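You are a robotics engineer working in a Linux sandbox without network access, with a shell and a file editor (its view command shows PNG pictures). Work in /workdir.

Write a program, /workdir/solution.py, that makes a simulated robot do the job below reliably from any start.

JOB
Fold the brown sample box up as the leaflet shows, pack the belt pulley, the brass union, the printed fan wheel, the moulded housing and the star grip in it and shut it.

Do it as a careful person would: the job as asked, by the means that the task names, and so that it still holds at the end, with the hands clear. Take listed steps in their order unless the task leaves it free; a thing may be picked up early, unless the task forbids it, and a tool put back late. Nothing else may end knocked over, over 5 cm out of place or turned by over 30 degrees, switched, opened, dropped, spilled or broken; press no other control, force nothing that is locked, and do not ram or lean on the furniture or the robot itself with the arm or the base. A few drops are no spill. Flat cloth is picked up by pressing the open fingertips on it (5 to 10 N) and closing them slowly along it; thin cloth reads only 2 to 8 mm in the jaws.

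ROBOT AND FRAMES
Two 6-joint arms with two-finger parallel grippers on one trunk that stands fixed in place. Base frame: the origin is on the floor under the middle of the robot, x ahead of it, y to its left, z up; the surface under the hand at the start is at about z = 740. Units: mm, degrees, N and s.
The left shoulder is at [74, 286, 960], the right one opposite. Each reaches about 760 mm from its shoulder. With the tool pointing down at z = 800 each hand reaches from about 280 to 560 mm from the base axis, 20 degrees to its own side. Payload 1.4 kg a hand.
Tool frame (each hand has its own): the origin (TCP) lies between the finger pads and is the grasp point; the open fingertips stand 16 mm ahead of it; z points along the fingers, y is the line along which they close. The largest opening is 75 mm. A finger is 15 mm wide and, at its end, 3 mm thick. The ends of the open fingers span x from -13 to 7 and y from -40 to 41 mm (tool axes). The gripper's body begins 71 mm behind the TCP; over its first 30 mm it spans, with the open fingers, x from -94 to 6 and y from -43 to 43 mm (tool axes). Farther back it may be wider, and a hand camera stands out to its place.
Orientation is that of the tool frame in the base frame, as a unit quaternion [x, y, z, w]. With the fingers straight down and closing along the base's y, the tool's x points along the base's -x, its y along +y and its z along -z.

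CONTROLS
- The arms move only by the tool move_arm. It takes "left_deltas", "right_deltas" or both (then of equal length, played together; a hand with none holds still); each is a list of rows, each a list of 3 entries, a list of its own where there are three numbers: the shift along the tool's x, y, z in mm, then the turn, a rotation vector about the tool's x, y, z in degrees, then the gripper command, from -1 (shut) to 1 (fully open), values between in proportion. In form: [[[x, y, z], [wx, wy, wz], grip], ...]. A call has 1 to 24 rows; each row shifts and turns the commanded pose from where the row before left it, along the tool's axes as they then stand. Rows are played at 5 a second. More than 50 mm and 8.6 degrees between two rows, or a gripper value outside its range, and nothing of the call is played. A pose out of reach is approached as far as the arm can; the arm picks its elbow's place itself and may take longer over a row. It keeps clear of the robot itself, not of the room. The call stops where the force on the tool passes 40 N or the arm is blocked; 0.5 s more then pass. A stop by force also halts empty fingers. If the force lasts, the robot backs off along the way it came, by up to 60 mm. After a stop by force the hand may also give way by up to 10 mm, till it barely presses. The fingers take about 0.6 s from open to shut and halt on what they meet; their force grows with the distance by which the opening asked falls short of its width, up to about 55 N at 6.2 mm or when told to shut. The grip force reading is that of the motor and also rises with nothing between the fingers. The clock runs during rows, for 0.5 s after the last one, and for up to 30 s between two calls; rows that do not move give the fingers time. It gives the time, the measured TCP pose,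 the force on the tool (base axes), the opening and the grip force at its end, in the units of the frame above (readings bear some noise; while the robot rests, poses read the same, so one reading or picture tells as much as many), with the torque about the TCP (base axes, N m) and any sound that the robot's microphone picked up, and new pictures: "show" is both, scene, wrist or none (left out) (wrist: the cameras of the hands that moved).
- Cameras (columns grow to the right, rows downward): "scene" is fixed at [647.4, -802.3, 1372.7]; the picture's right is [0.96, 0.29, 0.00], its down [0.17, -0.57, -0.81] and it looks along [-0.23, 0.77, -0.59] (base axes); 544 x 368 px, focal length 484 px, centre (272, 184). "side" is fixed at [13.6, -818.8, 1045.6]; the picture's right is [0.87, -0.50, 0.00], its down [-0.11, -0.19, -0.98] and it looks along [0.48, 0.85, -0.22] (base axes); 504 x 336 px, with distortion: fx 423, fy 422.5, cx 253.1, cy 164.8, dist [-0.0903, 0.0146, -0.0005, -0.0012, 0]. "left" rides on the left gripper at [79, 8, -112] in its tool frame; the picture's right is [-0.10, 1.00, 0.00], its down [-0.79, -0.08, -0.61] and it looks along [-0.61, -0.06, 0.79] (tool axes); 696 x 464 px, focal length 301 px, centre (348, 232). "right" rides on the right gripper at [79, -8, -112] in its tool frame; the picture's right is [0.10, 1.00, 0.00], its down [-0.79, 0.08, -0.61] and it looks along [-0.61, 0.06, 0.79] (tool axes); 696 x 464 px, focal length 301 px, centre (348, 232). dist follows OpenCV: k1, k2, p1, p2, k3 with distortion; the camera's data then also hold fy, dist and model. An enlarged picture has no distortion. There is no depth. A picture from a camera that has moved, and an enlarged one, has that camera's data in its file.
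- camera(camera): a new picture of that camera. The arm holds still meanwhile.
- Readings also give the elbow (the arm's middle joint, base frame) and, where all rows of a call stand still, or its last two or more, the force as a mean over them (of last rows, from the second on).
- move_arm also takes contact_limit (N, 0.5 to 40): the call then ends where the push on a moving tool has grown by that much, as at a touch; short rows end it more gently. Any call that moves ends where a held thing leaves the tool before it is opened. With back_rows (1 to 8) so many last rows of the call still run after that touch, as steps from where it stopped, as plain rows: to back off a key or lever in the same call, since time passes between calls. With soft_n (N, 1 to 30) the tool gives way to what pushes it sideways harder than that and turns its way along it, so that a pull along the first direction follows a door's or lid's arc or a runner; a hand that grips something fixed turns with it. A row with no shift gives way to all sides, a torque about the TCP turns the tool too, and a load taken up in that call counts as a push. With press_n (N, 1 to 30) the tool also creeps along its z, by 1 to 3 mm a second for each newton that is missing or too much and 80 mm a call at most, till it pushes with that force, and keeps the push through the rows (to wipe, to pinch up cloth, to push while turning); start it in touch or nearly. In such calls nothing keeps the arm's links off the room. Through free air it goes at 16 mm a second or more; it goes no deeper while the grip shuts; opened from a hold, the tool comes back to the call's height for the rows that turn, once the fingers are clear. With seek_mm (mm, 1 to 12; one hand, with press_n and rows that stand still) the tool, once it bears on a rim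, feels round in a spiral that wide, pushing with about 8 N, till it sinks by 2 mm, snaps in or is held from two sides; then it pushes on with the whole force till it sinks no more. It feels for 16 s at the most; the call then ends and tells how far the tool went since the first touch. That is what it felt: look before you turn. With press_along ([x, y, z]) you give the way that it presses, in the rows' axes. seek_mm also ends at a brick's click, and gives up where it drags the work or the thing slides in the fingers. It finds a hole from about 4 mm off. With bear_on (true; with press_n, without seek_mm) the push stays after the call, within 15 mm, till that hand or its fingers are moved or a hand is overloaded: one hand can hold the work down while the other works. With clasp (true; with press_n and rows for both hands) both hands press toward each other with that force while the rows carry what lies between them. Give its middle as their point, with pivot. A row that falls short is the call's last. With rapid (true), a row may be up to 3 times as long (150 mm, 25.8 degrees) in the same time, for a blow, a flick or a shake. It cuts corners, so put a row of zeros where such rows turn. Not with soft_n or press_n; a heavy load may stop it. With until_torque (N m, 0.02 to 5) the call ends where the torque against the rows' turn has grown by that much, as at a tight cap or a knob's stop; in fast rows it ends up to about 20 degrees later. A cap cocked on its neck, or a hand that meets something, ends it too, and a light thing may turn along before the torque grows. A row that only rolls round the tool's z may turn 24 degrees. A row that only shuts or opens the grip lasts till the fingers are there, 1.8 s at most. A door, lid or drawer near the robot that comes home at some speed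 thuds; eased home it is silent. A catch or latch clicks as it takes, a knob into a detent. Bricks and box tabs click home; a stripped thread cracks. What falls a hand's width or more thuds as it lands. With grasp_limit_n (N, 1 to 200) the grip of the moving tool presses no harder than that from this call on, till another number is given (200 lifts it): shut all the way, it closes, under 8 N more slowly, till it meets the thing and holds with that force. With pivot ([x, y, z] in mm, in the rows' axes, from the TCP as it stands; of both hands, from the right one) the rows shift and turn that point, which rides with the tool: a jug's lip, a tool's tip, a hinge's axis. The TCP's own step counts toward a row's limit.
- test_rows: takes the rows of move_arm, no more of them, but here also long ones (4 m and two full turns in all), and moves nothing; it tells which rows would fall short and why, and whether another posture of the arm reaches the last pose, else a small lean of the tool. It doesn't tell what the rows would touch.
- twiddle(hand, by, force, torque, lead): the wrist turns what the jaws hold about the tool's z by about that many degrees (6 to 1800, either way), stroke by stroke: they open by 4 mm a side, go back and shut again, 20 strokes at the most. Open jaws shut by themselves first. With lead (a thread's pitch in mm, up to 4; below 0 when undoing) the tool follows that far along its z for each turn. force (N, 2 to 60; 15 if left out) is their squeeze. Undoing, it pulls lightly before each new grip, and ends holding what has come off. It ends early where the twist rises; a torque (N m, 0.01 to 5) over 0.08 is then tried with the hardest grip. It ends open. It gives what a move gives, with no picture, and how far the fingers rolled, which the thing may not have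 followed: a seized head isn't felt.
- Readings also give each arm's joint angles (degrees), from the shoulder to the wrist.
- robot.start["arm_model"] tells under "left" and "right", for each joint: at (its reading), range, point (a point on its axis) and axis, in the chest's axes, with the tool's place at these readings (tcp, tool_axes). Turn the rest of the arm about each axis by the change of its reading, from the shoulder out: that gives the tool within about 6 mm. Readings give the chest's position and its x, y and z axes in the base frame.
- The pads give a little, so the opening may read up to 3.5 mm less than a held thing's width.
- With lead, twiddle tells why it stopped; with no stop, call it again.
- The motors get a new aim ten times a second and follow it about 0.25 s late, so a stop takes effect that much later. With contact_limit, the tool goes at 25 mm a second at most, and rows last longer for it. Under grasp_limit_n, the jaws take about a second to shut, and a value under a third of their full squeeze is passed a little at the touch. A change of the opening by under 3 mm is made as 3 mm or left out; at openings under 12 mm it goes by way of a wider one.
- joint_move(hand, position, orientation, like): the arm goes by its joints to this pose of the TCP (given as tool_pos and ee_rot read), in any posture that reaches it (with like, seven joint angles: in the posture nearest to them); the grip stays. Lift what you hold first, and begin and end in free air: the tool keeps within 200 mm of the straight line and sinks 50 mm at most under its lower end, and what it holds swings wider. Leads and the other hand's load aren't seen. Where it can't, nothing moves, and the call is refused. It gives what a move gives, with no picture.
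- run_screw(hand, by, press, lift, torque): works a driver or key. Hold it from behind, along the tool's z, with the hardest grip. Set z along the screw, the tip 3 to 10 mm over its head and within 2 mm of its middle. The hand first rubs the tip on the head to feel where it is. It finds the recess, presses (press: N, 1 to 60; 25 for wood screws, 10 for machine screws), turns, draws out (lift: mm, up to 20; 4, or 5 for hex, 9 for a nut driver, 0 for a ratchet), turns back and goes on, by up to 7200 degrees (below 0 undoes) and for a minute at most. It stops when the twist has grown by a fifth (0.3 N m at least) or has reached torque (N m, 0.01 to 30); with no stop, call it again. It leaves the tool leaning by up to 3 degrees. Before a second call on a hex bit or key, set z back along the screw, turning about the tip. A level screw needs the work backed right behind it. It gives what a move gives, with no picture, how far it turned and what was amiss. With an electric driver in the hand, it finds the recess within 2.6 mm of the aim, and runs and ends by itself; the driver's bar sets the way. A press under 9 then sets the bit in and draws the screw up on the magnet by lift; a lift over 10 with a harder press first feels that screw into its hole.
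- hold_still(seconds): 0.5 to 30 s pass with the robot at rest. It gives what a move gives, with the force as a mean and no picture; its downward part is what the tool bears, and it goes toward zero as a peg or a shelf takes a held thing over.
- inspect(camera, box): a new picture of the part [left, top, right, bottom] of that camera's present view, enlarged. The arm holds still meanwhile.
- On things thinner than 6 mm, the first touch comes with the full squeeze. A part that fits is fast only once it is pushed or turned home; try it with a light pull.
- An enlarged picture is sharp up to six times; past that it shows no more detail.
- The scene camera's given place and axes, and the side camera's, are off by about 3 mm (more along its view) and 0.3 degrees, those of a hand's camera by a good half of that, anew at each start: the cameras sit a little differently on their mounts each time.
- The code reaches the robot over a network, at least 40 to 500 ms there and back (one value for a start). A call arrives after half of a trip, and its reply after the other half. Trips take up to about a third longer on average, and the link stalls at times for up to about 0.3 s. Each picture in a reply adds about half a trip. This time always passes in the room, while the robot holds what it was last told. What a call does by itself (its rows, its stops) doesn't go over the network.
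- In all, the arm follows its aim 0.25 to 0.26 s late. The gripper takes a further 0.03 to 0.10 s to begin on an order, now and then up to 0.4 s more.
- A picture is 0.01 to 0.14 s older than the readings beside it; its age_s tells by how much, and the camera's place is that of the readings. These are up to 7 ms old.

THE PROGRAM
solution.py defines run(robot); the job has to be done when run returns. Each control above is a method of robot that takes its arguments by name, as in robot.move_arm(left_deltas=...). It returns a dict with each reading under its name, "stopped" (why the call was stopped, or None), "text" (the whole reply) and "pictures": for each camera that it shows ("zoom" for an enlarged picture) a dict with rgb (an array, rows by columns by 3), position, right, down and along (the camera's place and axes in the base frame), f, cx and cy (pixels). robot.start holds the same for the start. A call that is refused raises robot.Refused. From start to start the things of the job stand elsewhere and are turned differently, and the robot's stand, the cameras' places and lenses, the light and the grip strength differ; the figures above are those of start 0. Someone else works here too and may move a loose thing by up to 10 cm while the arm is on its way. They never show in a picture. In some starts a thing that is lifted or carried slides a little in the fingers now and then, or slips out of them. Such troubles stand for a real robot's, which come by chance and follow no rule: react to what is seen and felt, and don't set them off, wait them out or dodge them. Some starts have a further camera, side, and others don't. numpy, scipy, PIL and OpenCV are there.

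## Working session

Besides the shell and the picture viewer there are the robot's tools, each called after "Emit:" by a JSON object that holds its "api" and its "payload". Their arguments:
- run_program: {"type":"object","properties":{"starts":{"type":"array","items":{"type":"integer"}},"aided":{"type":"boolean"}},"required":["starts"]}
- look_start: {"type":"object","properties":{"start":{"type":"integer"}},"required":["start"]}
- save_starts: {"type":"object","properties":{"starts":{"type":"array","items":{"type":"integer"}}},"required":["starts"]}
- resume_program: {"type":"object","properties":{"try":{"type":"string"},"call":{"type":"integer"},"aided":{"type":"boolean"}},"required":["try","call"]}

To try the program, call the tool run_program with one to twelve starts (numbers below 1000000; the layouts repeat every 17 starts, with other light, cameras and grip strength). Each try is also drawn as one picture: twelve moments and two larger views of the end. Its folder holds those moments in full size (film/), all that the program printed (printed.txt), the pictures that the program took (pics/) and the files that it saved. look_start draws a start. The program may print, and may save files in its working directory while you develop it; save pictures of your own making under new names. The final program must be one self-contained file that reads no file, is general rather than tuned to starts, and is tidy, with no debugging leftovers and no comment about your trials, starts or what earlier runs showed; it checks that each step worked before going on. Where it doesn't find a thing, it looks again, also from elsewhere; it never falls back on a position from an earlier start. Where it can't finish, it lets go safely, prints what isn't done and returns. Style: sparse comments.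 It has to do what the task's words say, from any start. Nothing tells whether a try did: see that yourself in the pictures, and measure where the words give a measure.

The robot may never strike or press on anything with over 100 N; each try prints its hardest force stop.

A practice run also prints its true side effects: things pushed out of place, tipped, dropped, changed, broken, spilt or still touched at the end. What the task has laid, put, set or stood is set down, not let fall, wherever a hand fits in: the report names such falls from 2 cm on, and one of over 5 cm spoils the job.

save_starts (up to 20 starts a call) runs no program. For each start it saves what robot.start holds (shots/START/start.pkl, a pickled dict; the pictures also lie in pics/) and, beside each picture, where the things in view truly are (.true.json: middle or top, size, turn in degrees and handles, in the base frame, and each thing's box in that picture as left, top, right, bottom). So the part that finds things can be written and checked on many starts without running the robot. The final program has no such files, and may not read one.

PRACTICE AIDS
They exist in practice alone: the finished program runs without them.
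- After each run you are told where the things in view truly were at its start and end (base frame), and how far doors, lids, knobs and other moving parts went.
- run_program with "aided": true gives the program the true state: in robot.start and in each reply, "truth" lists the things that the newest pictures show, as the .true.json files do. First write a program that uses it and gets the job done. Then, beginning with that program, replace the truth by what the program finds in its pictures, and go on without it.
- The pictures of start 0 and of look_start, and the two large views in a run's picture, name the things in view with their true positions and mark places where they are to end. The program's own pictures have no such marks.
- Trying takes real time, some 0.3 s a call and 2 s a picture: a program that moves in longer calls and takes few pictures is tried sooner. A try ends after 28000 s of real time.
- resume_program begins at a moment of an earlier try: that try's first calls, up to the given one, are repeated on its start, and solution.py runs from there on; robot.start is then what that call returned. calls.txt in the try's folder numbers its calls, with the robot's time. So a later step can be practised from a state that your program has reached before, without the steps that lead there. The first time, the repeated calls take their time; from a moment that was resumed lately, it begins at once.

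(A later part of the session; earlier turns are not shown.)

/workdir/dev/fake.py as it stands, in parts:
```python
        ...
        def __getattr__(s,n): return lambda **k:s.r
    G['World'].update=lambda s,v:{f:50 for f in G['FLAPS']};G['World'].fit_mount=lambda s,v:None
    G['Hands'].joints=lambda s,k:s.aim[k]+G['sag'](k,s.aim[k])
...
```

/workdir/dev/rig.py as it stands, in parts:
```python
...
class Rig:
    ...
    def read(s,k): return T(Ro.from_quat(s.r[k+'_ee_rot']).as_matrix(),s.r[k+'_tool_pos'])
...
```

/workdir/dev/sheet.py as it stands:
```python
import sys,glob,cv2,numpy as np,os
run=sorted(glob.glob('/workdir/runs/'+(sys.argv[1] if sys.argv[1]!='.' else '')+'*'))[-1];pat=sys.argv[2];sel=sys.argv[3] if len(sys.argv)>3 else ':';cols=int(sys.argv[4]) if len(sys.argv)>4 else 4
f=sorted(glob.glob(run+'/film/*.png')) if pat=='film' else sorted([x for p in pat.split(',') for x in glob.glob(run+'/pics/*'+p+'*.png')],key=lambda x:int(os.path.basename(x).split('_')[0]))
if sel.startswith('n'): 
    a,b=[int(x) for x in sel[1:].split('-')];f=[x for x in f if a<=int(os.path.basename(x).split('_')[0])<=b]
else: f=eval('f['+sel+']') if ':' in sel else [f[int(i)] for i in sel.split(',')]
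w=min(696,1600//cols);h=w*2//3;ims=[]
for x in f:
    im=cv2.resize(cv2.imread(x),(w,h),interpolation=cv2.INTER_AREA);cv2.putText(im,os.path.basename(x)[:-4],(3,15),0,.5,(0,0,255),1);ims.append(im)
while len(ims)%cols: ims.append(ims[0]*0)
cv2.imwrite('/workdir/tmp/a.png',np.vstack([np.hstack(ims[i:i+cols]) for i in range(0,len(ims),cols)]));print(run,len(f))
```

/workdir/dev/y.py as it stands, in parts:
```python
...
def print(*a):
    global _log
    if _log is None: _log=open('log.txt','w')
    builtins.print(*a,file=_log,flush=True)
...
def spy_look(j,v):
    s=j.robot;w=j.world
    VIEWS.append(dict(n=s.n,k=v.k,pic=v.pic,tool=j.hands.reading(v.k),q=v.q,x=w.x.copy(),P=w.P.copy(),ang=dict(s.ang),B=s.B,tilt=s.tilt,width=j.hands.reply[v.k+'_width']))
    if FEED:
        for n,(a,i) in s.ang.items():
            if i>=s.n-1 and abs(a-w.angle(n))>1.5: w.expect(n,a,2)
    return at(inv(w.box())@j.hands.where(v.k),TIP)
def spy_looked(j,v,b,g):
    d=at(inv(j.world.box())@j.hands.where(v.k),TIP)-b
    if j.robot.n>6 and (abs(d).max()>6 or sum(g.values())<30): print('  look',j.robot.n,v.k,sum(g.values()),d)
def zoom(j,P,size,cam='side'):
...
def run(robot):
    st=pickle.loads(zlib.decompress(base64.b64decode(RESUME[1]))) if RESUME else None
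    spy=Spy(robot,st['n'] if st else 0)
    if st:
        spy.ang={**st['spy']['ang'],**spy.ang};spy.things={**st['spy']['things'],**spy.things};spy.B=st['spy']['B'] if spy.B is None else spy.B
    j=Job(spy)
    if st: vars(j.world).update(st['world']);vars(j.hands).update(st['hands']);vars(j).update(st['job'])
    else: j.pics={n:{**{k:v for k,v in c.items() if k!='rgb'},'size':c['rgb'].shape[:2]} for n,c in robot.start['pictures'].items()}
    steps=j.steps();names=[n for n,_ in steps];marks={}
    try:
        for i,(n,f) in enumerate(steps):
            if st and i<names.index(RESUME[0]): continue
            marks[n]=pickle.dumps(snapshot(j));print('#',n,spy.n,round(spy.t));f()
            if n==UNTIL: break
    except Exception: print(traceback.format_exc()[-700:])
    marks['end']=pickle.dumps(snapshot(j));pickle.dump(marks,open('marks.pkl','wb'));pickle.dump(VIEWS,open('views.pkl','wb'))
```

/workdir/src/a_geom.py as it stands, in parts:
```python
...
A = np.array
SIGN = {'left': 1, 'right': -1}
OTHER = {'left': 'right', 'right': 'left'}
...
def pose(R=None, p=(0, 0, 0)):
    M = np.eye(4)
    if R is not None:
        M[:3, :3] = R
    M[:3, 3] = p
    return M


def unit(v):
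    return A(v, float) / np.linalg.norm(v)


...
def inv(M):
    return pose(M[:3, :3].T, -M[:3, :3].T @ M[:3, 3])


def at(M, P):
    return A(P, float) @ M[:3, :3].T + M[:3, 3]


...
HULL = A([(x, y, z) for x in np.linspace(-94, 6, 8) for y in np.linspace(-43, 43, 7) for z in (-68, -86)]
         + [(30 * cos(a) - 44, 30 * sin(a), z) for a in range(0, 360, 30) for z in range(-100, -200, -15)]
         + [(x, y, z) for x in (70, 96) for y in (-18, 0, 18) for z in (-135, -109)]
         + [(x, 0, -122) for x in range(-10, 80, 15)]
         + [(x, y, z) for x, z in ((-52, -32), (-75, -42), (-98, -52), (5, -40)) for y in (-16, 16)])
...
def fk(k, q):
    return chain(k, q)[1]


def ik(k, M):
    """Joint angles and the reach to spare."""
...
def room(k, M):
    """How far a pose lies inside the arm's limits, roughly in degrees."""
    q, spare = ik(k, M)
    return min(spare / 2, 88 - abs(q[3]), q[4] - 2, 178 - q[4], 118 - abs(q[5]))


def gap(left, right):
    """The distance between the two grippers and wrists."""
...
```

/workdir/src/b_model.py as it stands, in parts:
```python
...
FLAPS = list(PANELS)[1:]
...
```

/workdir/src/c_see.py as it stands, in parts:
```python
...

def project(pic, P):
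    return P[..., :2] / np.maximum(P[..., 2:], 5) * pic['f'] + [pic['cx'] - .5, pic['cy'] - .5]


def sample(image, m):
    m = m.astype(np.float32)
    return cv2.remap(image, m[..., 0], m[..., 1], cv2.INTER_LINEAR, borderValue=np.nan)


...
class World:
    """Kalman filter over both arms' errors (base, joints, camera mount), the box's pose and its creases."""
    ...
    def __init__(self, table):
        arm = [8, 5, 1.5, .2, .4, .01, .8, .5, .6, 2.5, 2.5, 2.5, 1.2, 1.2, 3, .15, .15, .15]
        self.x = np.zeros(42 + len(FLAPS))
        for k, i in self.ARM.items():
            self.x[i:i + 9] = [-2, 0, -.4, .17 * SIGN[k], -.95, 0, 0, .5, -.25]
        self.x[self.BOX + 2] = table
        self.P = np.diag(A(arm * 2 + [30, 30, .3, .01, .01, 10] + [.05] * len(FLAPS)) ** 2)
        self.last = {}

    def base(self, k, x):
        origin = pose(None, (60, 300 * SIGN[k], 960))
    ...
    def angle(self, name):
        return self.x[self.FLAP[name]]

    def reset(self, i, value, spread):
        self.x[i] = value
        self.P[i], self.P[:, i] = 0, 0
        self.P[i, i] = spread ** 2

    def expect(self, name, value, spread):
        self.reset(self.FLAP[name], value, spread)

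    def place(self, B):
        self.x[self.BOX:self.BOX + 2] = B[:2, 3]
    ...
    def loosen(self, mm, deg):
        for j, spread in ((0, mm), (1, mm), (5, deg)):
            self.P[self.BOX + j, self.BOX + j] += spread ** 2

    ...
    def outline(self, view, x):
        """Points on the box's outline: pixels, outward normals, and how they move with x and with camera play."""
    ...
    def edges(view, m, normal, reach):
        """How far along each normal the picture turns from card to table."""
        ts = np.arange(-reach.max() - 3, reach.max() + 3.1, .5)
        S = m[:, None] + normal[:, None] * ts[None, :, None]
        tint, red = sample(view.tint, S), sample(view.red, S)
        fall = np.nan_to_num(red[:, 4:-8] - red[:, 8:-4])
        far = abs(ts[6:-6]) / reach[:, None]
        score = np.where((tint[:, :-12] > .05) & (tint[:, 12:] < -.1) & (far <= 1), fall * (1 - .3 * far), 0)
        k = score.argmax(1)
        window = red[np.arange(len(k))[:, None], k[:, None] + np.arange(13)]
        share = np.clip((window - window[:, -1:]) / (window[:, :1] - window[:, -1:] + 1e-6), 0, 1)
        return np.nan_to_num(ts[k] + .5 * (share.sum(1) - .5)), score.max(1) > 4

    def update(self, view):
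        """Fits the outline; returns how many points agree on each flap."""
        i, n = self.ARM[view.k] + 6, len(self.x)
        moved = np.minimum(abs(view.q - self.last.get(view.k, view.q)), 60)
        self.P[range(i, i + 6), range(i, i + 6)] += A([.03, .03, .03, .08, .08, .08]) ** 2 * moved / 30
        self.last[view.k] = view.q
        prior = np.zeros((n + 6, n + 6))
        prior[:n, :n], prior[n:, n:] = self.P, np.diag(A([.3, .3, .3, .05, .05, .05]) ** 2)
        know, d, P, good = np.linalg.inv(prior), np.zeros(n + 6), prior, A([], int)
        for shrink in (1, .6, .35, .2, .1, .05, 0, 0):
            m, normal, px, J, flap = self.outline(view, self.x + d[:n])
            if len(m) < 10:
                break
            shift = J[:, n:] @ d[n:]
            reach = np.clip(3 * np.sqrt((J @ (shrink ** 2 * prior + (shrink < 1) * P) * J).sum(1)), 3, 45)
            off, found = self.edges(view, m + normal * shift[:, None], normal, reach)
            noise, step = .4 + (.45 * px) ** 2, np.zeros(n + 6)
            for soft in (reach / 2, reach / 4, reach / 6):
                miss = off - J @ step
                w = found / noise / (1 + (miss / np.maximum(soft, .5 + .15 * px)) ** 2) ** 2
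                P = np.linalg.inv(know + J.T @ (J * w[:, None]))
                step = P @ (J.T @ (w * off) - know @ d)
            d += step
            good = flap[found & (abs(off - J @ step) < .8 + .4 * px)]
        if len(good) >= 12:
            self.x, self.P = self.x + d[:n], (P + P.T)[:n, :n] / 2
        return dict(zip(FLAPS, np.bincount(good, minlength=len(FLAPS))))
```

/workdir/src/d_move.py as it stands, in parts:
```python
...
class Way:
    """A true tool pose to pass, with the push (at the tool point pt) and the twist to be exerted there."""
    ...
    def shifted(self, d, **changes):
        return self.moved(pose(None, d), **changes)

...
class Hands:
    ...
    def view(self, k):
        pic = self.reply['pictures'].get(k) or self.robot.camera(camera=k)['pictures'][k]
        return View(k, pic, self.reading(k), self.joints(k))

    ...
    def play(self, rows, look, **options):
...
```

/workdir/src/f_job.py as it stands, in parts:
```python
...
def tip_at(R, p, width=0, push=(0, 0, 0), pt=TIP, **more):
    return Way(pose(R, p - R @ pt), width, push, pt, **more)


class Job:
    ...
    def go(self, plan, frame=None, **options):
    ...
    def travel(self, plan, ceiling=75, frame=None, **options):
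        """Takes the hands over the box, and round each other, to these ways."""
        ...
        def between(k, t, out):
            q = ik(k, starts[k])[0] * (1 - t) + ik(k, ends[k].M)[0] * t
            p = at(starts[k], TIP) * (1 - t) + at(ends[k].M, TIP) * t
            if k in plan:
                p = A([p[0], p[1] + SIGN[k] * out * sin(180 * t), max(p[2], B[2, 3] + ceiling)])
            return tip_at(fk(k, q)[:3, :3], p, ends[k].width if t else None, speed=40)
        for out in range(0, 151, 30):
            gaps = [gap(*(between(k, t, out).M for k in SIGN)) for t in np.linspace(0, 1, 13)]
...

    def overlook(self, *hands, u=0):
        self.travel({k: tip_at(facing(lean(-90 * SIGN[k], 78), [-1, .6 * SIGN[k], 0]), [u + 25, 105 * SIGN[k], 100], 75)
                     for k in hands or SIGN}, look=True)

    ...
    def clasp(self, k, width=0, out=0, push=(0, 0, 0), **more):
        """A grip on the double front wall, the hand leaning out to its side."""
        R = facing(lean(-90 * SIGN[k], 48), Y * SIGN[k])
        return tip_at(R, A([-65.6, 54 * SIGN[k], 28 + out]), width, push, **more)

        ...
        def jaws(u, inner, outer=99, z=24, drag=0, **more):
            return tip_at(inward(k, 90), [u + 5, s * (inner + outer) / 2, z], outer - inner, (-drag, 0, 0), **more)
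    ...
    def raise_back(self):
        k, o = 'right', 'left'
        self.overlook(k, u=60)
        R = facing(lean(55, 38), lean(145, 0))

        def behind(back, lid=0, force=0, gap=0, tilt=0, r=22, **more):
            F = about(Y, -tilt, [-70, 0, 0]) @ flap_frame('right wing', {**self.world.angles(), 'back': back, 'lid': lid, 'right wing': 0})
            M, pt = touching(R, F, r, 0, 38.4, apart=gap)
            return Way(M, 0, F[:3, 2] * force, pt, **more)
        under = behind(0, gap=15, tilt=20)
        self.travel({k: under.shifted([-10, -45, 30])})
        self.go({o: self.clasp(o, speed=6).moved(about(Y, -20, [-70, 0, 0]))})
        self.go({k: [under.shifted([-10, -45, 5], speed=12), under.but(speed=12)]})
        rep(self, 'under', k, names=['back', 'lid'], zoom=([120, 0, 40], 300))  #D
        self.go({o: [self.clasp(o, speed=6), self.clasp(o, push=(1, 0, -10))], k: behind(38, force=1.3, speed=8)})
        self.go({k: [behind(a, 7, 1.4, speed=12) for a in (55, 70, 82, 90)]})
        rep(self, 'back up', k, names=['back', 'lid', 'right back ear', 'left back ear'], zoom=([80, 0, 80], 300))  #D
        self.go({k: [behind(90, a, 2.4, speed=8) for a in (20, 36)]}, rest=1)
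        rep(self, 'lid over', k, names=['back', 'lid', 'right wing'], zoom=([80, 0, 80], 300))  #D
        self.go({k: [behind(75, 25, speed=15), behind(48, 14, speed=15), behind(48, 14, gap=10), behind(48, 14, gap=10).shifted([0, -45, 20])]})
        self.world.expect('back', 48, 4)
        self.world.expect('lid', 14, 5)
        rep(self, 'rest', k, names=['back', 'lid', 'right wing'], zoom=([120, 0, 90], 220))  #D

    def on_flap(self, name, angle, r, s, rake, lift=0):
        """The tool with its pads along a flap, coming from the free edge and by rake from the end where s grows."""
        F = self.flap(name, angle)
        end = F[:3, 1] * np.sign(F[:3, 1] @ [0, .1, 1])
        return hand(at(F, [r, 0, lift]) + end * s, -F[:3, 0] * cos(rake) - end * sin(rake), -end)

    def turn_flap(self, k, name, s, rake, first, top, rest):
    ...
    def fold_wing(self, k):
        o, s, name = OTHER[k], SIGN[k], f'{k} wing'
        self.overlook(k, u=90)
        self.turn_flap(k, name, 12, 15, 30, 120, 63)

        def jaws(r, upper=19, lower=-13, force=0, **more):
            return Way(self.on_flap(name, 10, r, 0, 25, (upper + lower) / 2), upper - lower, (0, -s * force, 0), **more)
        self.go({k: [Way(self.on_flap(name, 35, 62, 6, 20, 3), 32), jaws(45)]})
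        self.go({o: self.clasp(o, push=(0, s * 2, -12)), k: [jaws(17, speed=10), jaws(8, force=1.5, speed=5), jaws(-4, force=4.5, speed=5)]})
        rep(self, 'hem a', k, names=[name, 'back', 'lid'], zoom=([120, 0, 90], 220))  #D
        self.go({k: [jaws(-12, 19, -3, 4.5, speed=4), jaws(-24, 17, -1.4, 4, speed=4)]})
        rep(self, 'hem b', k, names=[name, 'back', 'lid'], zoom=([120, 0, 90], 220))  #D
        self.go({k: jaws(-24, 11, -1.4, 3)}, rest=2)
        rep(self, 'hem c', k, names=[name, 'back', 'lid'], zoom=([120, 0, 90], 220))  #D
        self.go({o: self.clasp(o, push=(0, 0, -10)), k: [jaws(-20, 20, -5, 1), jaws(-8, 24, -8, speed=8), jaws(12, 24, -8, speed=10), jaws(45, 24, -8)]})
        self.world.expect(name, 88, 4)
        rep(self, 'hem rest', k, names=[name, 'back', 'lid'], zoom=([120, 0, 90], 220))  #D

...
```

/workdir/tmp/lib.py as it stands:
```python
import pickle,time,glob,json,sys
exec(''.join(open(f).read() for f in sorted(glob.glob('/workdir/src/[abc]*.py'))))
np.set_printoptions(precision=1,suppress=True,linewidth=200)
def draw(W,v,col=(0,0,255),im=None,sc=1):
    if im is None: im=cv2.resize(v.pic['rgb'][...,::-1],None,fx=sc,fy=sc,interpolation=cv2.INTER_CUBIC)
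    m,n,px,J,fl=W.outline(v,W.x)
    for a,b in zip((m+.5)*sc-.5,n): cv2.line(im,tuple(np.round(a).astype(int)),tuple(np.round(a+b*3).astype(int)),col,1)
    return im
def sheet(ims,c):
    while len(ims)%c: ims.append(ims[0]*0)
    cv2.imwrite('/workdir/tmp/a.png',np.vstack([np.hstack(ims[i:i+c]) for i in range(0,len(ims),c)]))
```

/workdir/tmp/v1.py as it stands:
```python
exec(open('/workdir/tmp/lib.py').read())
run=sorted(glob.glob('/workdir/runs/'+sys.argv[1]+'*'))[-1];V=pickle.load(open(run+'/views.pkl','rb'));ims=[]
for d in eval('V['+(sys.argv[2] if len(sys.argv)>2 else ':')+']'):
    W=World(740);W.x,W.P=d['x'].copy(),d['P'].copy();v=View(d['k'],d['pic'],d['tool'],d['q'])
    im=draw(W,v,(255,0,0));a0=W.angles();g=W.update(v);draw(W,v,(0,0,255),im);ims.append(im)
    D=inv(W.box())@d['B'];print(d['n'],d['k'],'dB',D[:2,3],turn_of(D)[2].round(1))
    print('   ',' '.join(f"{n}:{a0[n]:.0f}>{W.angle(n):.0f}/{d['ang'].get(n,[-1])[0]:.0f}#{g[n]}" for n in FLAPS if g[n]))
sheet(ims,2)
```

View /workdir/tmp/a.png

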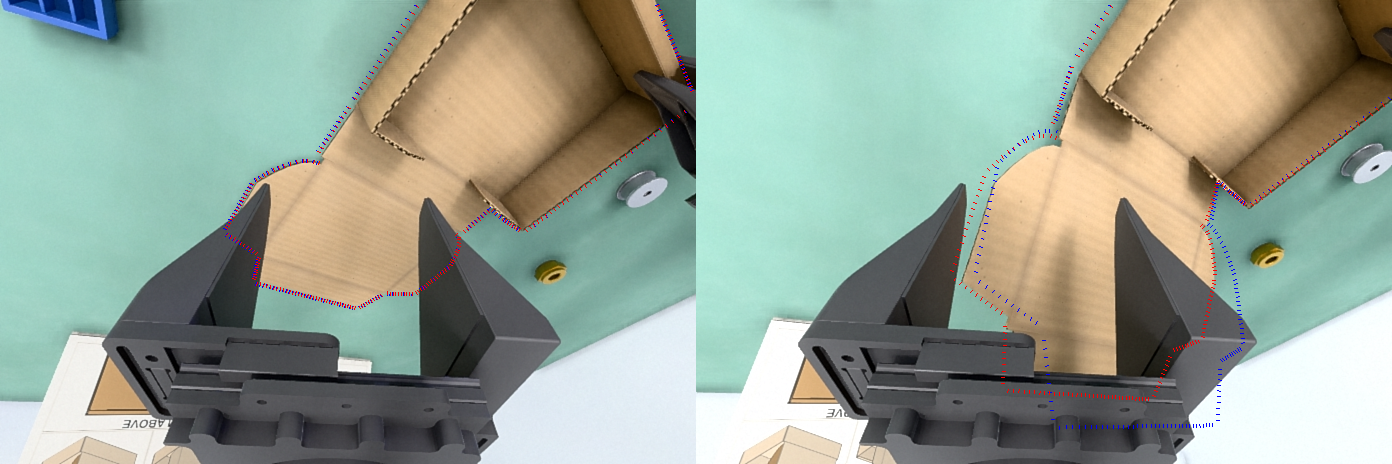

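```bash
cd /workdir && python3 - <<'E'
s=open('src/c_see.py').read()
i=s.index("    def update(self, view):")
s=s[:i]+'''    def fit(self, view, spread, start):
        """Fits the outline. Gives the state, its covariance, and for each flap the points for and against."""
        n = len(self.x)
        prior = np.zeros((n + 6, n + 6))
        prior[:n, :n], prior[n:, n:] = spread, np.diag(A([.3, .3, .3, .05, .05, .05]) ** 2)
        know, d, P = np.linalg.inv(prior), np.r_[start, np.zeros(6)], prior
        for shrink in (1, .6, .35, .2, .1, .05, 0, 0):
            m, normal, px, J, flap = self.outline(view, self.x + d[:n])
            if len(m) < 10:
                return self.x, self.P, np.zeros((2, len(FLAPS)), int)
            m += normal * (J[:, n:] @ d[n:])[:, None]
            reach = np.clip(3 * np.sqrt((J @ (shrink ** 2 * prior + (shrink < 1) * P) * J).sum(1)), 3, 45)
            off, found = self.edges(view, m, normal, reach)
            noise, step = .4 + (.45 * px) ** 2, np.zeros(n + 6)
            for soft in (reach / 2, reach / 4, reach / 6):
                miss = off - J @ step
                w = found / noise / (1 + (miss / np.maximum(soft, .5 + .15 * px)) ** 2) ** 2
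                P = np.linalg.inv(know + J.T @ (J * w[:, None]))
                step = P @ (J.T @ (w * off) - know @ d)
            d += step
        good = found & (abs(off - J @ step) < .8 + .4 * px)
        inside, outside = (sample(view.tint, (m + normal * (J @ step + s * (1.5 + px))[:, None])[None])[0] for s in (-1, 1))
        bad = (inside < TABLE_TINT) | (outside > CARD_TINT)
        votes = A([np.bincount(flap[rows], minlength=len(FLAPS)) for rows in (good, bad & ~good)])
        return self.x + d[:n], (P + P.T)[:n, :n] / 2, votes

    def update(self, view):
        """Takes a picture in, looking farther afield if it disagrees. Gives each flap's points for and against."""
        i, n = self.ARM[view.k] + 6, len(self.x)
        moved = np.minimum(abs(view.q - self.last.get(view.k, view.q)), 60)
        self.P[range(i, i + 6), range(i, i + 6)] += A([.03, .03, .03, .08, .08, .08]) ** 2 * moved / 30
        self.last[view.k] = view.q
        loose = np.zeros(n)
        loose[self.BOX:] = [8, 8, 0, 0, 0, 3] + [self.play[name] for name in FLAPS]
        chance, best = np.random.default_rng(0), None
        for attempt in range(7):
            spread = self.P + np.diag(loose ** 2) * min(attempt, 2) ** 2 / 2
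            x, P, votes = self.fit(view, spread, chance.normal(0, 1.2 * loose) * (attempt > 2))
            score = votes[0].sum() - votes[1].sum() - 6 * (attempt > 0)
            if best is None or score > best[0]:
                best = score, x, P, votes
            if best[3][1].sum() < 3 + .05 * best[3][0].sum():
                break
        _, x, P, votes = best
        if votes[0].sum() > 15 + 2 * votes[1].sum():
            self.x, self.P = x, P
        return votes
'''
s=s.replace("(tint[:, :-12] > .05) & (tint[:, 12:] < -.1)","(tint[:, :-12] > CARD_TINT) & (tint[:, 12:] < TABLE_TINT)")
s=s.replace("def project(pic, P):","CARD_TINT, TABLE_TINT = .05, -.1\n\n\ndef project(pic, P):")
s=s.replace("        self.last = {}\n","        self.last = {}\n        self.play = dict.fromkeys(FLAPS, 0)\n")
s=s.replace("        self.reset(self.FLAP[name], value, spread)\n","        self.reset(self.FLAP[name], value, spread)\n        self.play[name] = 1.5 * spread\n")
open('src/c_see.py','w').write(s)
s=open('tmp/v1.py').read()
s=s.replace("g=W.update(v);","W.play={n:6 if n in('back','lid','tuck','left wing','right wing') else 1.5 for n in FLAPS};t0=time.time();g=dict(zip(FLAPS,W.update(v).T));print('t %.1f'%(time.time()-t0),end=' ');").replace("#{g[n]}\" for n in FLAPS if g[n])","#{g[n][0]}-{g[n][1]}\" for n in FLAPS if g[n].any())")
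open('tmp/v1.py','w').write(s)
s=open('dev/y.py').read()
s=s.replace("if j.robot.n>6 and (abs(d).max()>6 or sum(g.values())<30): print('  look',j.robot.n,v.k,sum(g.values()),d)","if j.robot.n>6 and (abs(d).max()>6 or g[0].sum()<30 or g[1].sum()>8): print('  look',j.robot.n,v.k,g.sum(1),d)")
s=s.replace("P=w.P.copy(),","P=w.P.copy(),play=dict(w.play),")
open('dev/y.py','w').write(s)
s=open('dev/fake.py').read()
s=s.replace("lambda s,v:{f:50 for f in G['FLAPS']}","lambda s,v:np.array([[50]*len(G['FLAPS']),[0]*len(G['FLAPS'])])")
open('dev/fake.py','w').write(s)
E
python3 tmp/v1.py 036; ls runs; python3 tmp/v1.py 035 | cut -c1-260;  python3 tmp/v1.py 036 >/dev/null
```

```text
t 0.1 124 right dB [ 4.5 -0.2] -0.5
    top:85>85/85#12-7 back:0>0/-0#9-0 tuck:0>0/-1#44-0 left side:87>89/91#29-2 left back ear:91>91/92#11-0 left wing:2>2/1#12-0 right wing:0>0/1#19-0
t 0.2 136 right dB [ 4.5 -4.1] -0.8
    back:48>43/42#21-0 tuck:0>0/-1#0-1 left side:89>90/91#27-0 left back ear:91>91/92#10-0 left wing:2>1/1#15-0 right side:90>90/90#11-0 right wing:0>0/1#36-1
002_start4
003_start4
004_start0
005_start4
006_start4
007_start4
008_start4
009_start4
010_start4
011_start4
012_start0
012_start4
012_start7
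013_start0
013_start12
013_start7
014_start4
015_start4
016_start12
016_start4
017_start13
017_start4
017_start7
017_start8
018_start13
019_start13
020_start12
020_start13
020_start4
020_start8
021_start16
021_start4
021_start9
022_start13
022_start4
023_start13
023_start4
024_start13
025_start13
026_start13
027_start13
028_start13
029_start13
030_start13
031_start13
032_start13
033_start13
034_start13
035_start13
036_start13
t 0.7 103 left dB [ 4.2 -1.4] -0.2
    front:26>26/90#0-3 inner:-0>-0/103#0-9 back:0>3/0#10-0 tuck:0>-2/-1#27-0 left side:72>72/88#33-0 left back ear:68>68/67#10-0 left wing:2>2/1#0-2 right side:62>83/89#28-0 right front ear:59>59/90#1-10 right wing:0>1/1#37-0
t 0.2 103 right dB [ 9.5 -3.4] -0.2
    top:76>76/76#44-0 back:0>2/0#11-0 tuck:0>-1/-1#30-0 left side:89>88/88#30-0 left front ear:92>90/90#11-0 left wing:2>-2/1#27-0 right side:96>96/89#32-0 right front ear:87>87/90#14-0 right wing:0>1/1#0-3
t 0.7 110 left dB [ 7.6 -3.7] -0.5
    top:85>85/85#31-5 back:0>0/0#11-0 tuck:0>0/-1#39-0 left side:86>86/89#28-0 left front ear:90>86/90#7-0 left wing:2>2/1#4-11 right side:89>88/89#29-0 right front ear:90>86/90#6-6 right wing:0>0/1#24-0
t 0.2 119 right dB [ 6.4 -3.4] 0.1
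    top:85>85/85#27-6 back:0>0/-0#11-0 tuck:0>1/-1#42-0 left side:89>91/91#29-0 left back ear:90>90/92#11-0 left wing:2>1/1#20-0 right side:88>88/89#26-0 right wing:0>-1/1#6-0
t 0.1 124 right dB [ 4.5 -0.2] -0.5
    top:85>85/85#13-7 back:0>0/-0#9-0 tuck:0>0/-1#44-0 left side:87>89/91#29-2 left back ear:91>91/92#11-0 left wing:2>2/1#12-0 right wing:0>0/1#20-0
```

View /workdir/tmp/a.png

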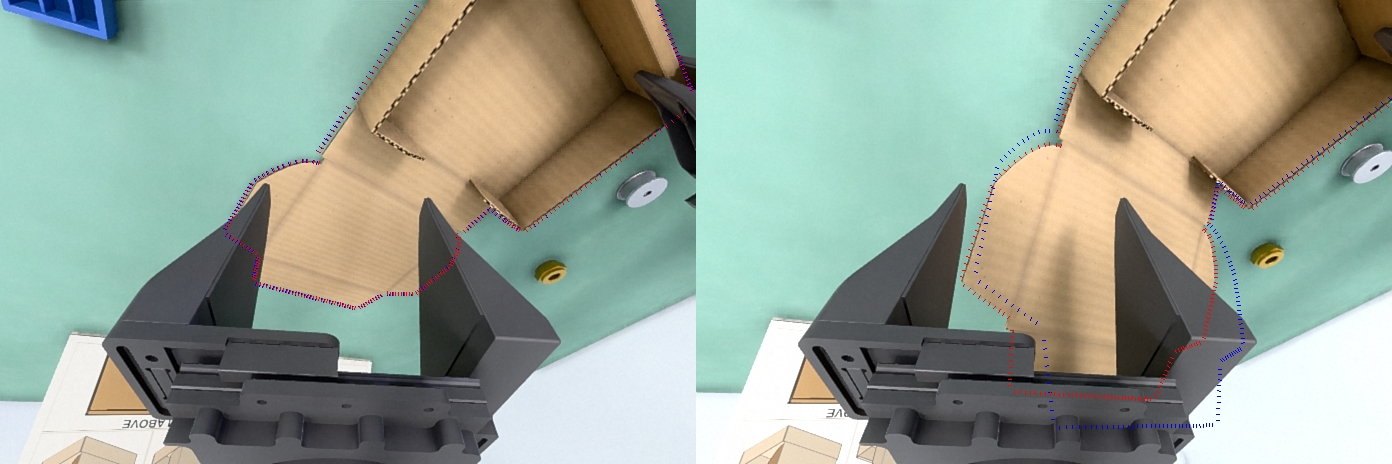

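```bash
cd /workdir && python3 - <<'E'
s=open('src/f_job.py').read()
s=s.replace("""    def overlook(self, *hands, u=0):
""","""    def overlook(self, *hands, u=0):
        self.world.loosen(4, 2)
""")
s=s.replace("""        self.turn_flap(k, name, 12, 15, 30, 120, 63)
""","""        self.turn_flap(k, name, 12, 15, 30, 135, 70)
        self.world.expect('back', self.world.angle('back'), 3)
        self.overlook(k, u=100)
""")
s=s.replace("""        self.go({k: [Way(self.on_flap(name, 35, 62, 6, 20, 3), 32), jaws(45)]})
""","""        self.travel({k: jaws(45)}, ceiling=130)
""")
s=s.replace("self.world.expect('back', 48, 4)\n        self.world.expect('lid', 14, 5)","self.world.expect('back', 43, 4)\n        self.world.expect('lid', 5, 5)")
open('src/f_job.py','w').write(s)
s=open('dev/y.py').read()
s=s.replace("if st: vars(j.world).update(st['world']);","if st: j.world.play=dict.fromkeys(FLAPS,2);vars(j.world).update(st['world']);")
open('dev/y.py','w').write(s)
E
dev/b && SKIP="calibrate,straighten,right side,left ears,right ears,tip front" python3 dev/fake.py 13; dev/b "from=036_start13:right wing" FEED=False
```

```text
layout 13 sim time 446
   back CLASH 130 beam left 4
   right wing LIMIT 144 right 41 80 14 103 137 74 -15
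   left wing LIMIT 165 left 41 80 14 103 137 74 -15
   tuck LIMIT 180 left 12 75 14 92 53 75 -2
resume 036_start13 call 135
```

```bash
cd /workdir && python3 - <<'E'
s=open('src/f_job.py').read()
s=s.replace("self.travel({k: jaws(45)}, ceiling=130)","self.travel({k: jaws(48)}, ceiling=100)")
open('src/f_job.py','w').write(s)
E
dev/b && SKIP="calibrate,straighten,right side,left ears,right ears,tip front" python3 dev/fake.py 13; dev/b "from=036_start13:right wing" FEED=False
```

```text
layout 13 sim time 446
   back CLASH 130 beam left 4
   right wing LIMIT 144 right 41 80 14 103 137 74 -15
   left wing LIMIT 165 left 41 80 14 103 137 74 -15
   tuck LIMIT 180 left 12 75 14 92 53 75 -2
resume 036_start13 call 135
```

```bash
cd /workdir && python3 - <<'E'
s=open('src/f_job.py').read()
s=s.replace("""            return tip_at(fk(k, q)[:3, :3], p, ends[k].width if t else None, speed=40)
""","""            way = tip_at(fk(k, q)[:3, :3], p, ends[k].width if t else None, speed=40)
            inward = unit([60 - p[0], 300 * SIGN[k] - p[1], 0])
            return way.shifted(inward * max(0, 6 - 1.1 * ik(k, way.M)[1]))
""").replace("inward = unit([60","home = unit([60").replace("way.shifted(inward * max","way.shifted(home * max")
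open('src/f_job.py','w').write(s)
E
dev/b && SKIP="calibrate,straighten,right side,left ears,right ears,tip front" python3 dev/fake.py 13; dev/b "from=036_start13:right wing" FEED=False
```

```text
layout 13 sim time 446
   back CLASH 130 beam left 4
   right wing LIMIT 144 right 41 80 14 103 137 74 -15
   left wing LIMIT 165 left 41 80 14 103 137 74 -15
   tuck LIMIT 180 left 11 75 14 92 44 106 -2
resume 036_start13 call 135
```

```bash
cd /workdir && cat > tmp/q2.py <<'E'
import numpy as np,glob
exec(''.join(open(f).read() for f in sorted(glob.glob('src/[a-y]*.py'))))
j=Job.__new__(Job);j.world=World(740)
j.world.expect('back',43,1);j.world.expect('lid',3,1)
for Y0 in (-35,0,85):
  B=pose(None,(340,Y0,740))
  for k in SIGN:
    for s,rake in ((12,15),(12,0),(12,-10),(0,0),(0,-10)):
      out=[]
      for a in (30,90,120,135,150):
        M=B@j.on_flap(k+' wing',a,18,s,rake);O=B@j.clasp(OTHER[k]).M
        out.append('%4.0f/%3.0f/%3.0f'%(room(k,M),gap(*((M,O) if k=='left' else (O,M))),at(M,HULL)[:,2].min()-740))
      if (k=='right')==(Y0>=0): print(Y0,k,s,rake,*out)
E
python3 tmp/q2.py
```

```text
-35 left 12 15   36/222/ 90   53/ 98/146    5/ 26/133  -25/ 28/116  -54/ 54/ 90
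-35 left 12 0   36/215/ 57   62/ 89/118   24/ 37/ 98  -15/ 32/ 80  -48/ 26/ 57
-35 left 12 -10   30/209/ 36   56/ 92/ 90   27/ 30/ 73  -12/  8/ 56  -45/  6/ 36
-35 left 0 0   37/211/ 49   61/ 89/109   27/ 34/ 90  -15/ 24/ 71  -46/ 20/ 49
-35 left 0 -10   27/207/ 28   55/ 92/ 82   27/ 21/ 64  -13/  0/ 48  -44/  1/ 28
0 right 12 15   34/222/ 90   63/ 98/146   17/ 26/133  -15/ 28/116  -41/ 54/ 90
0 right 12 0   32/215/ 57   65/ 89/118   36/ 37/ 98   -4/ 38/ 80  -36/ 32/ 57
0 right 12 -10   32/209/ 36   59/ 92/ 90   28/ 30/ 73   11/ 12/ 56  -41/ 18/ 36
0 right 0 0   33/211/ 49   64/ 89/109   36/ 34/ 90    0/ 32/ 71  -35/ 28/ 49
0 right 0 -10   29/207/ 28   58/ 92/ 82   28/ 26/ 64   12/  4/ 48  -41/ 16/ 28
85 right 12 15   40/222/ 90   38/ 98/146  -14/ 26/133  -44/ 28/116  -73/ 54/ 90
85 right 12 0   42/215/ 57   59/ 89/118    3/ 37/ 98  -35/ 35/ 80  -69/ 31/ 57
85 right 12 -10   29/209/ 36   52/ 92/ 90   15/ 25/ 73  -28/ 17/ 56  -66/ 10/ 36
85 right 0 0   43/211/ 49   58/ 89/109    5/ 34/ 90  -32/ 30/ 71  -66/ 24/ 49
85 right 0 -10   26/207/ 28   51/ 92/ 82   17/ 16/ 64  -26/ 10/ 48  -64/  5/ 28
```

```bash
cd /workdir && sed -i 's/self.turn_flap(k, name, 12, 15, 30, 135, 70)/self.turn_flap(k, name, 10, 3, 30, 118, 60)/' src/f_job.py && dev/b && SKIP="calibrate,straighten,right side,left ears,right ears,tip front" python3 dev/fake.py 13; dev/b "from=036_start13:right wing" FEED=False
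```

```text
layout 13 sim time 446
   back CLASH 130 beam left 4
   tuck LIMIT 180 left 11 75 14 92 44 106 -2
resume 036_start13 call 135
```

Emit:
{"api": "resume_program", "payload": {"try": "036_start13", "call": 135, "aided": true}}

```text
start 13: the program ran to its end; ended at 458 s after 49 calls; force stops 0; side effects: none; picture: runs/037_start13/film.png
truly, at the start (base frame, mm): brown sample box middle [404.0, -59.0, 741.0], turned -89.0 degrees; belt pulley middle [320.0, 217.0, 748.0], turned -58.0 degrees; brown sample box inside top [406.0, -59.0, 743.0], turned -89.0 degrees; brass union middle [452.0, 261.0, 749.0], turned -21.0 degrees; printed fan wheel middle [285.0, -249.0, 749.0], turned -98.0 degrees; moulded housing middle [430.0, -262.0, 748.0], turned 105.0 degrees; star grip middle [356.0, -331.0, 749.0], turned -88.0 degrees; brown sample box right front ear middle [313.0, -175.0, 741.0], turned to -0.0 degrees (shut 90.0, open 0.0); brown sample box right side middle [407.0, -173.0, 741.0], turned to 0.0 degrees (shut 90.0, open 0.0); brown sample box left front ear middle [307.0, 53.0, 741.0], turned to -0.0 degrees (shut 90.0, open 0.0); brown sample box front wall middle [312.0, -61.0, 741.0], turned to -0.0 degrees (shut 90.0, open 0.0); brown sample box wall top middle [286.0, -62.0, 741.0], turned to -0.0 degrees (shut 90.0, open 0.0); brown sample box inner wall middle [261.0, -62.0, 741.0], turned to 0.0 degrees (shut 90.0, open 0.0); brown sample box right back ear middle [498.0, -170.0, 741.0], turned to 0.0 degrees (shut 90.0, open 0.0); brown sample box left side middle [401.0, 55.0, 741.0], turned to 0.0 degrees (shut 90.0, open 0.0); brown sample box back wall middle [496.0, -56.0, 741.0], turned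 to -0.0 degrees (shut 90.0, open 0.0)
truly, at the end (base frame, mm): brown sample box middle [346.0, 2.0, 741.0], turned -95.0 degrees; belt pulley middle [320.0, 217.0, 748.0], turned -58.0 degrees; brown sample box inside top [348.0, 2.0, 743.0], turned -95.0 degrees; brass union middle [452.0, 261.0, 749.0], turned -21.0 degrees; printed fan wheel middle [285.0, -249.0, 749.0], turned -98.0 degrees; moulded housing middle [430.0, -262.0, 748.0], turned 105.0 degrees; star grip middle [356.0, -331.0, 749.0], turned -88.0 degrees; brown sample box right front ear middle [275.0, -55.0, 764.0], turned to 89.6 degrees (shut 90.0, open 0.0); brown sample box wall top middle [280.0, 7.0, 787.0], turned to 83.5 degrees (shut 90.0, open 0.0); brown sample box inner wall middle [284.0, 7.0, 765.0], turned to 95.5 degrees (shut 90.0, open 0.0); brown sample box front wall middle [277.0, 8.0, 764.0], turned to 89.4 degrees (shut 90.0, open 0.0); brown sample box right side middle [338.0, -89.0, 764.0], turned to 89.9 degrees (shut 90.0, open 0.0); brown sample box left side middle [353.0, 93.0, 764.0], turned to 90.7 degrees (shut 90.0, open 0.0); brown sample box left back ear middle [416.0, 62.0, 764.0], turned to 91.3 degrees (shut 90.0, open 0.0); brown sample box left lid wing middle [502.0, 86.0, 821.0], turned to 55.4 degrees (shut 90.0, open 0.0); brown sample box right back ear middle [405.0, -70.0, 764.0], turned to 90.8 degrees (shut 90.0, open 0.0)
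truly, parts that move: brown sample box right front ear turns from 90 (shut) to 0 (open) degrees: -0 at the start, -0 to 90 on the way, 89.6 at the end; brown sample box right side turns from 90 (shut) to 0 (open) degrees: 0 at the start, 0 to 90.2 on the way, 89.9 at the end; brown sample box left front ear turns from 90 (shut) to 0 (open) degrees: -0 at the start, -0 to -0 on the way, -0 at the end; brown sample box front wall turns from 90 (shut) to 0 (open) degrees: -0 at the start, -0 to 90.5 on the way, 89.4 at the end; brown sample box wall top turns from 90 (shut) to 0 (open) degrees: -0 at the start, -0 to 85.1 on the way, 83.5 at the end; brown sample box inner wall turns from 90 (shut) to 0 (open) degrees: 0 at the start, 0 to 96.5 on the way, 95.5 at the end; brown sample box right back ear turns from 90 (shut) to 0 (open) degrees: 0 at the start, 0 to 91.3 on the way, 90.8 at the end; brown sample box left side turns from 90 (shut) to 0 (open) degrees: 0 at the start, 0 to 91 on the way, 90.7 at the end
```

```bash
cd /workdir && dev/lg; python3 dev/sheet.py . zoom -16: 4
```

```text
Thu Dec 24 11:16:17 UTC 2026
== runs/037_start13
# right wing 135 362
  look 136 right [121   1] [-3.5 -7.2  0.1]
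139 pinched | 150 -105 90 | F -2 1 1 w 2 | dB 5 -3 -1 0 | 30.3 (41.6) 2.2
141 turned | 146 -78 96 | F 1 3 0 w 2 | dB 5 -3 -1 0 | 118.1 (41.6) 2.2
143 rest | 122 -115 124 | F -3 -1 1 w 30 | dB 5 -3 -1 0 | 61.2 (41.6) 1.9
LIMIT 144 right 7 71 35 90 39 -47 9
147 hem a | 154 -77 77 | F -5 5 -0 w 32 | dB 7 1 1 0 | 107.0 (41.6) 1.7
149 hem b | 158 -64 79 | F 4 5 -1 w 19 | dB 10 6 3 0 | 116.8 (41.6) 1.6
151 hem c | 161 -63 76 | F 1 4 -2 w 13 | dB 10 6 4 0 | 121.0 (41.6) 1.1
153 hem rest | 143 -127 86 | F 6 -2 0 w 32 | dB 9 6 2 0 | 67.1 (41.6) 2.0
# change 153 0
# left wing 156 408
160 pinched | 156 105 88 | F 5 0 1 w 2 | dB 7 -5 -2 0 | 30.2 (41.6) 2.9
162 turned | 151 77 97 | F 2 -3 -0 w 2 | dB 7 -5 -2 0 | 116.8 38.6 2.6
164 rest | 124 114 120 | F -3 2 1 w 30 | dB 7 -5 -2 0 | 60.6 (38.6) 2.0
LIMIT 165 left 3 88 14 107 26 -65 -7
SHORT 166 left hand out of reach, approached as far as the arm can: row 9 (row 9: joint 4 at its end (1 is at the shoulder); short by 3.0 mm and 3.0 degrees)
LIMIT 166 left 6 88 14 100 25 -58 -4
168 hem a | 135 79 73 | F 3 -4 -2 w 32 | dB 9 -6 -4 0 | 61.2 37.8 2.0
LIMIT 168 left 9 85 20 90 24 -51 1
170 hem b | 138 58 65 | F 2 -2 0 w 18 | dB 11 -8 -6 0 | 51.3 47.8 -0.1
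LIMIT 170 left 10 88 14 91 23 -48 -1
172 hem c | 142 59 64 | F 5 -2 0 w 12 | dB 11 -8 -6 0 | 45.8 47.5 -1.2
LIMIT 172 left 3 88 14 106 26 -64 -3
174 hem rest | 125 122 97 | F -13 1 2 w 32 | dB 10 -7 -5 0 | 47.0 (47.5) -0.1
# tuck 174 0
SHORT 175 left hand out of reach, approached as far as the arm can: row 3 (row 3: joint 4 at its end (1 is at the shoulder); short by 6.0 mm and 6.0 degrees)
  look 175 left [114  86] [0. 0. 0.]
LIMIT 175 left 10 79 14 99 43 102 -54
SHORT 176 left hand out of reach, approached as far as the arm can: row 1 (row 1: joint 4 at its end (1 is at the shoulder); short by 5.0 mm and 6.0 degrees)
LIMIT 177 left 11 83 14 95 42 103 -33
179 pinched | 86 89 82 | F -2 1 0 w 0 | dB 10 -7 -5 0 | (-0.8) 38.0 0.0
SHORT 180 left hand out of reach, approached as far as the arm can: row 4 (row 4: joint 4 at its end (1 is at the shoulder); short by 3.0 mm and 5.0 degrees)
181 turned | 67 83 113 | F -2 1 -0 w 0 | dB 10 -7 -5 0 | (-0.8) 38.0 0.0
183 rest | 28 92 137 | F 7 -2 2 w 30 | dB 10 -7 -5 0 | (-0.8) 38.0 (0.0)
/workdir/runs/037_start13 16
```

View /workdir/tmp/a.png

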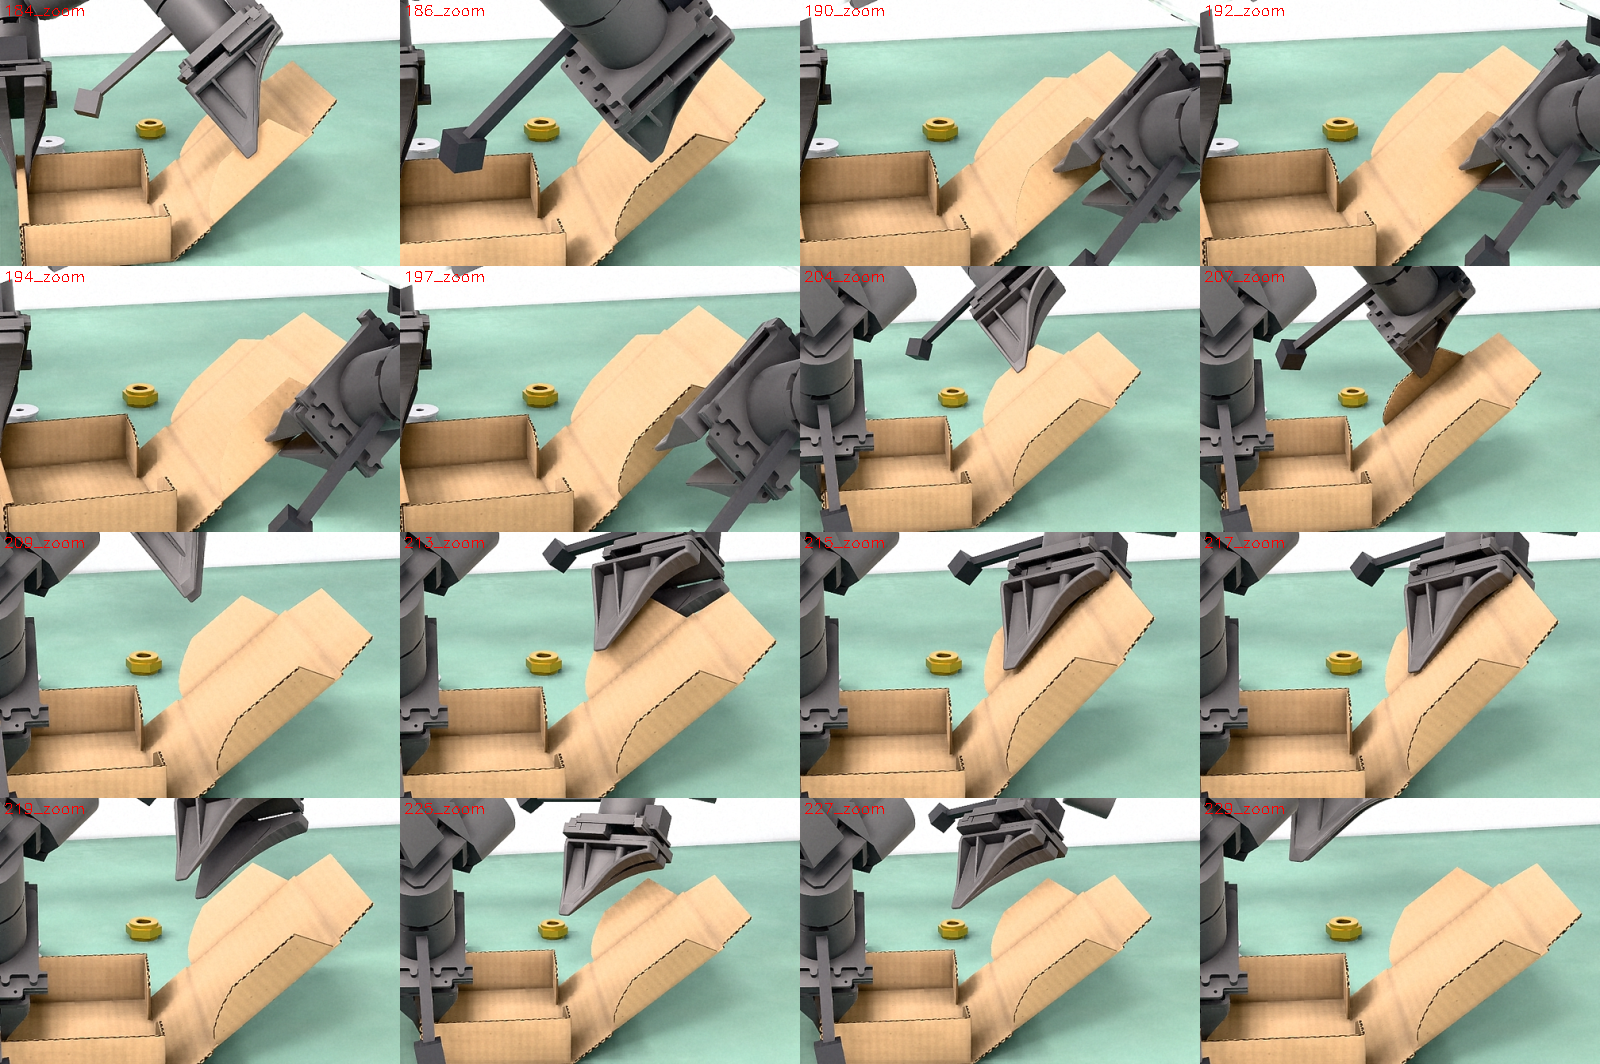

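```bash
cd /workdir && cp tmp/a.png tmp/b.png; sed -i 's/W.play={n:6 if n in(.back.,.lid.,.tuck.,.left wing.,.right wing.) else 1.5 for n in FLAPS}/W.play=d["play"]/' tmp/v1.py; python3 tmp/v1.py 037 | cut -c1-240; mv tmp/a.png tmp/c.png; cp tmp/b.png tmp/a.png
```

```text
t 0.1 136 right dB [ 4.6 -3.7] -0.9
    back:48>42/42#21-0 left side:89>90/91#27-0 left back ear:91>91/92#11-0 left wing:2>2/1#15-0 right side:90>90/90#11-0 right wing:0>0/1#36-1
t 0.1 144 right dB [ 4.1 -2.8] -0.8
    back:42>40/42#22-0 tuck:0>0/-0#4-2 left side:90>90/91#24-0 left back ear:91>91/92#11-0 left wing:2>2/1#18-0 right side:90>90/90#6-0 right wing:60>58/61#28-0
t 0.1 157 left dB [ 6.7 -4.9] -0.5
    back:40>40/42#21-0 tuck:0>0/-0#2-6 left side:90>90/91#8-0 left wing:2>2/1#23-1 right side:90>91/90#27-0 right back ear:90>90/91#10-0 right wing:88>81/67#16-0
t 0.3 165 left dB [ 6.9 -4.2] -1.5
    back:40>38/39#22-0 tuck:0>-8/-0#0-7 left side:90>90/91#7-0 left wing:60>59/61#28-0 right side:90>90/90#25-0 right back ear:90>90/91#11-0 right wing:80>69/67#18-0
t 0.6 175 left dB [10.  -7.1] -4.5
    top:85>85/84#23-5 inner:96>96/96#0-1 back:38>38/48#11-5 tuck:-7>-7/-1#0-49 left side:90>90/91#17-0 left wing:88>88/47#23-0 right side:90>90/90#0-33 right front ear:90>90/90#4-3 right back ear:90>90/91#9-1 right wing:69>69/67#8-22
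```

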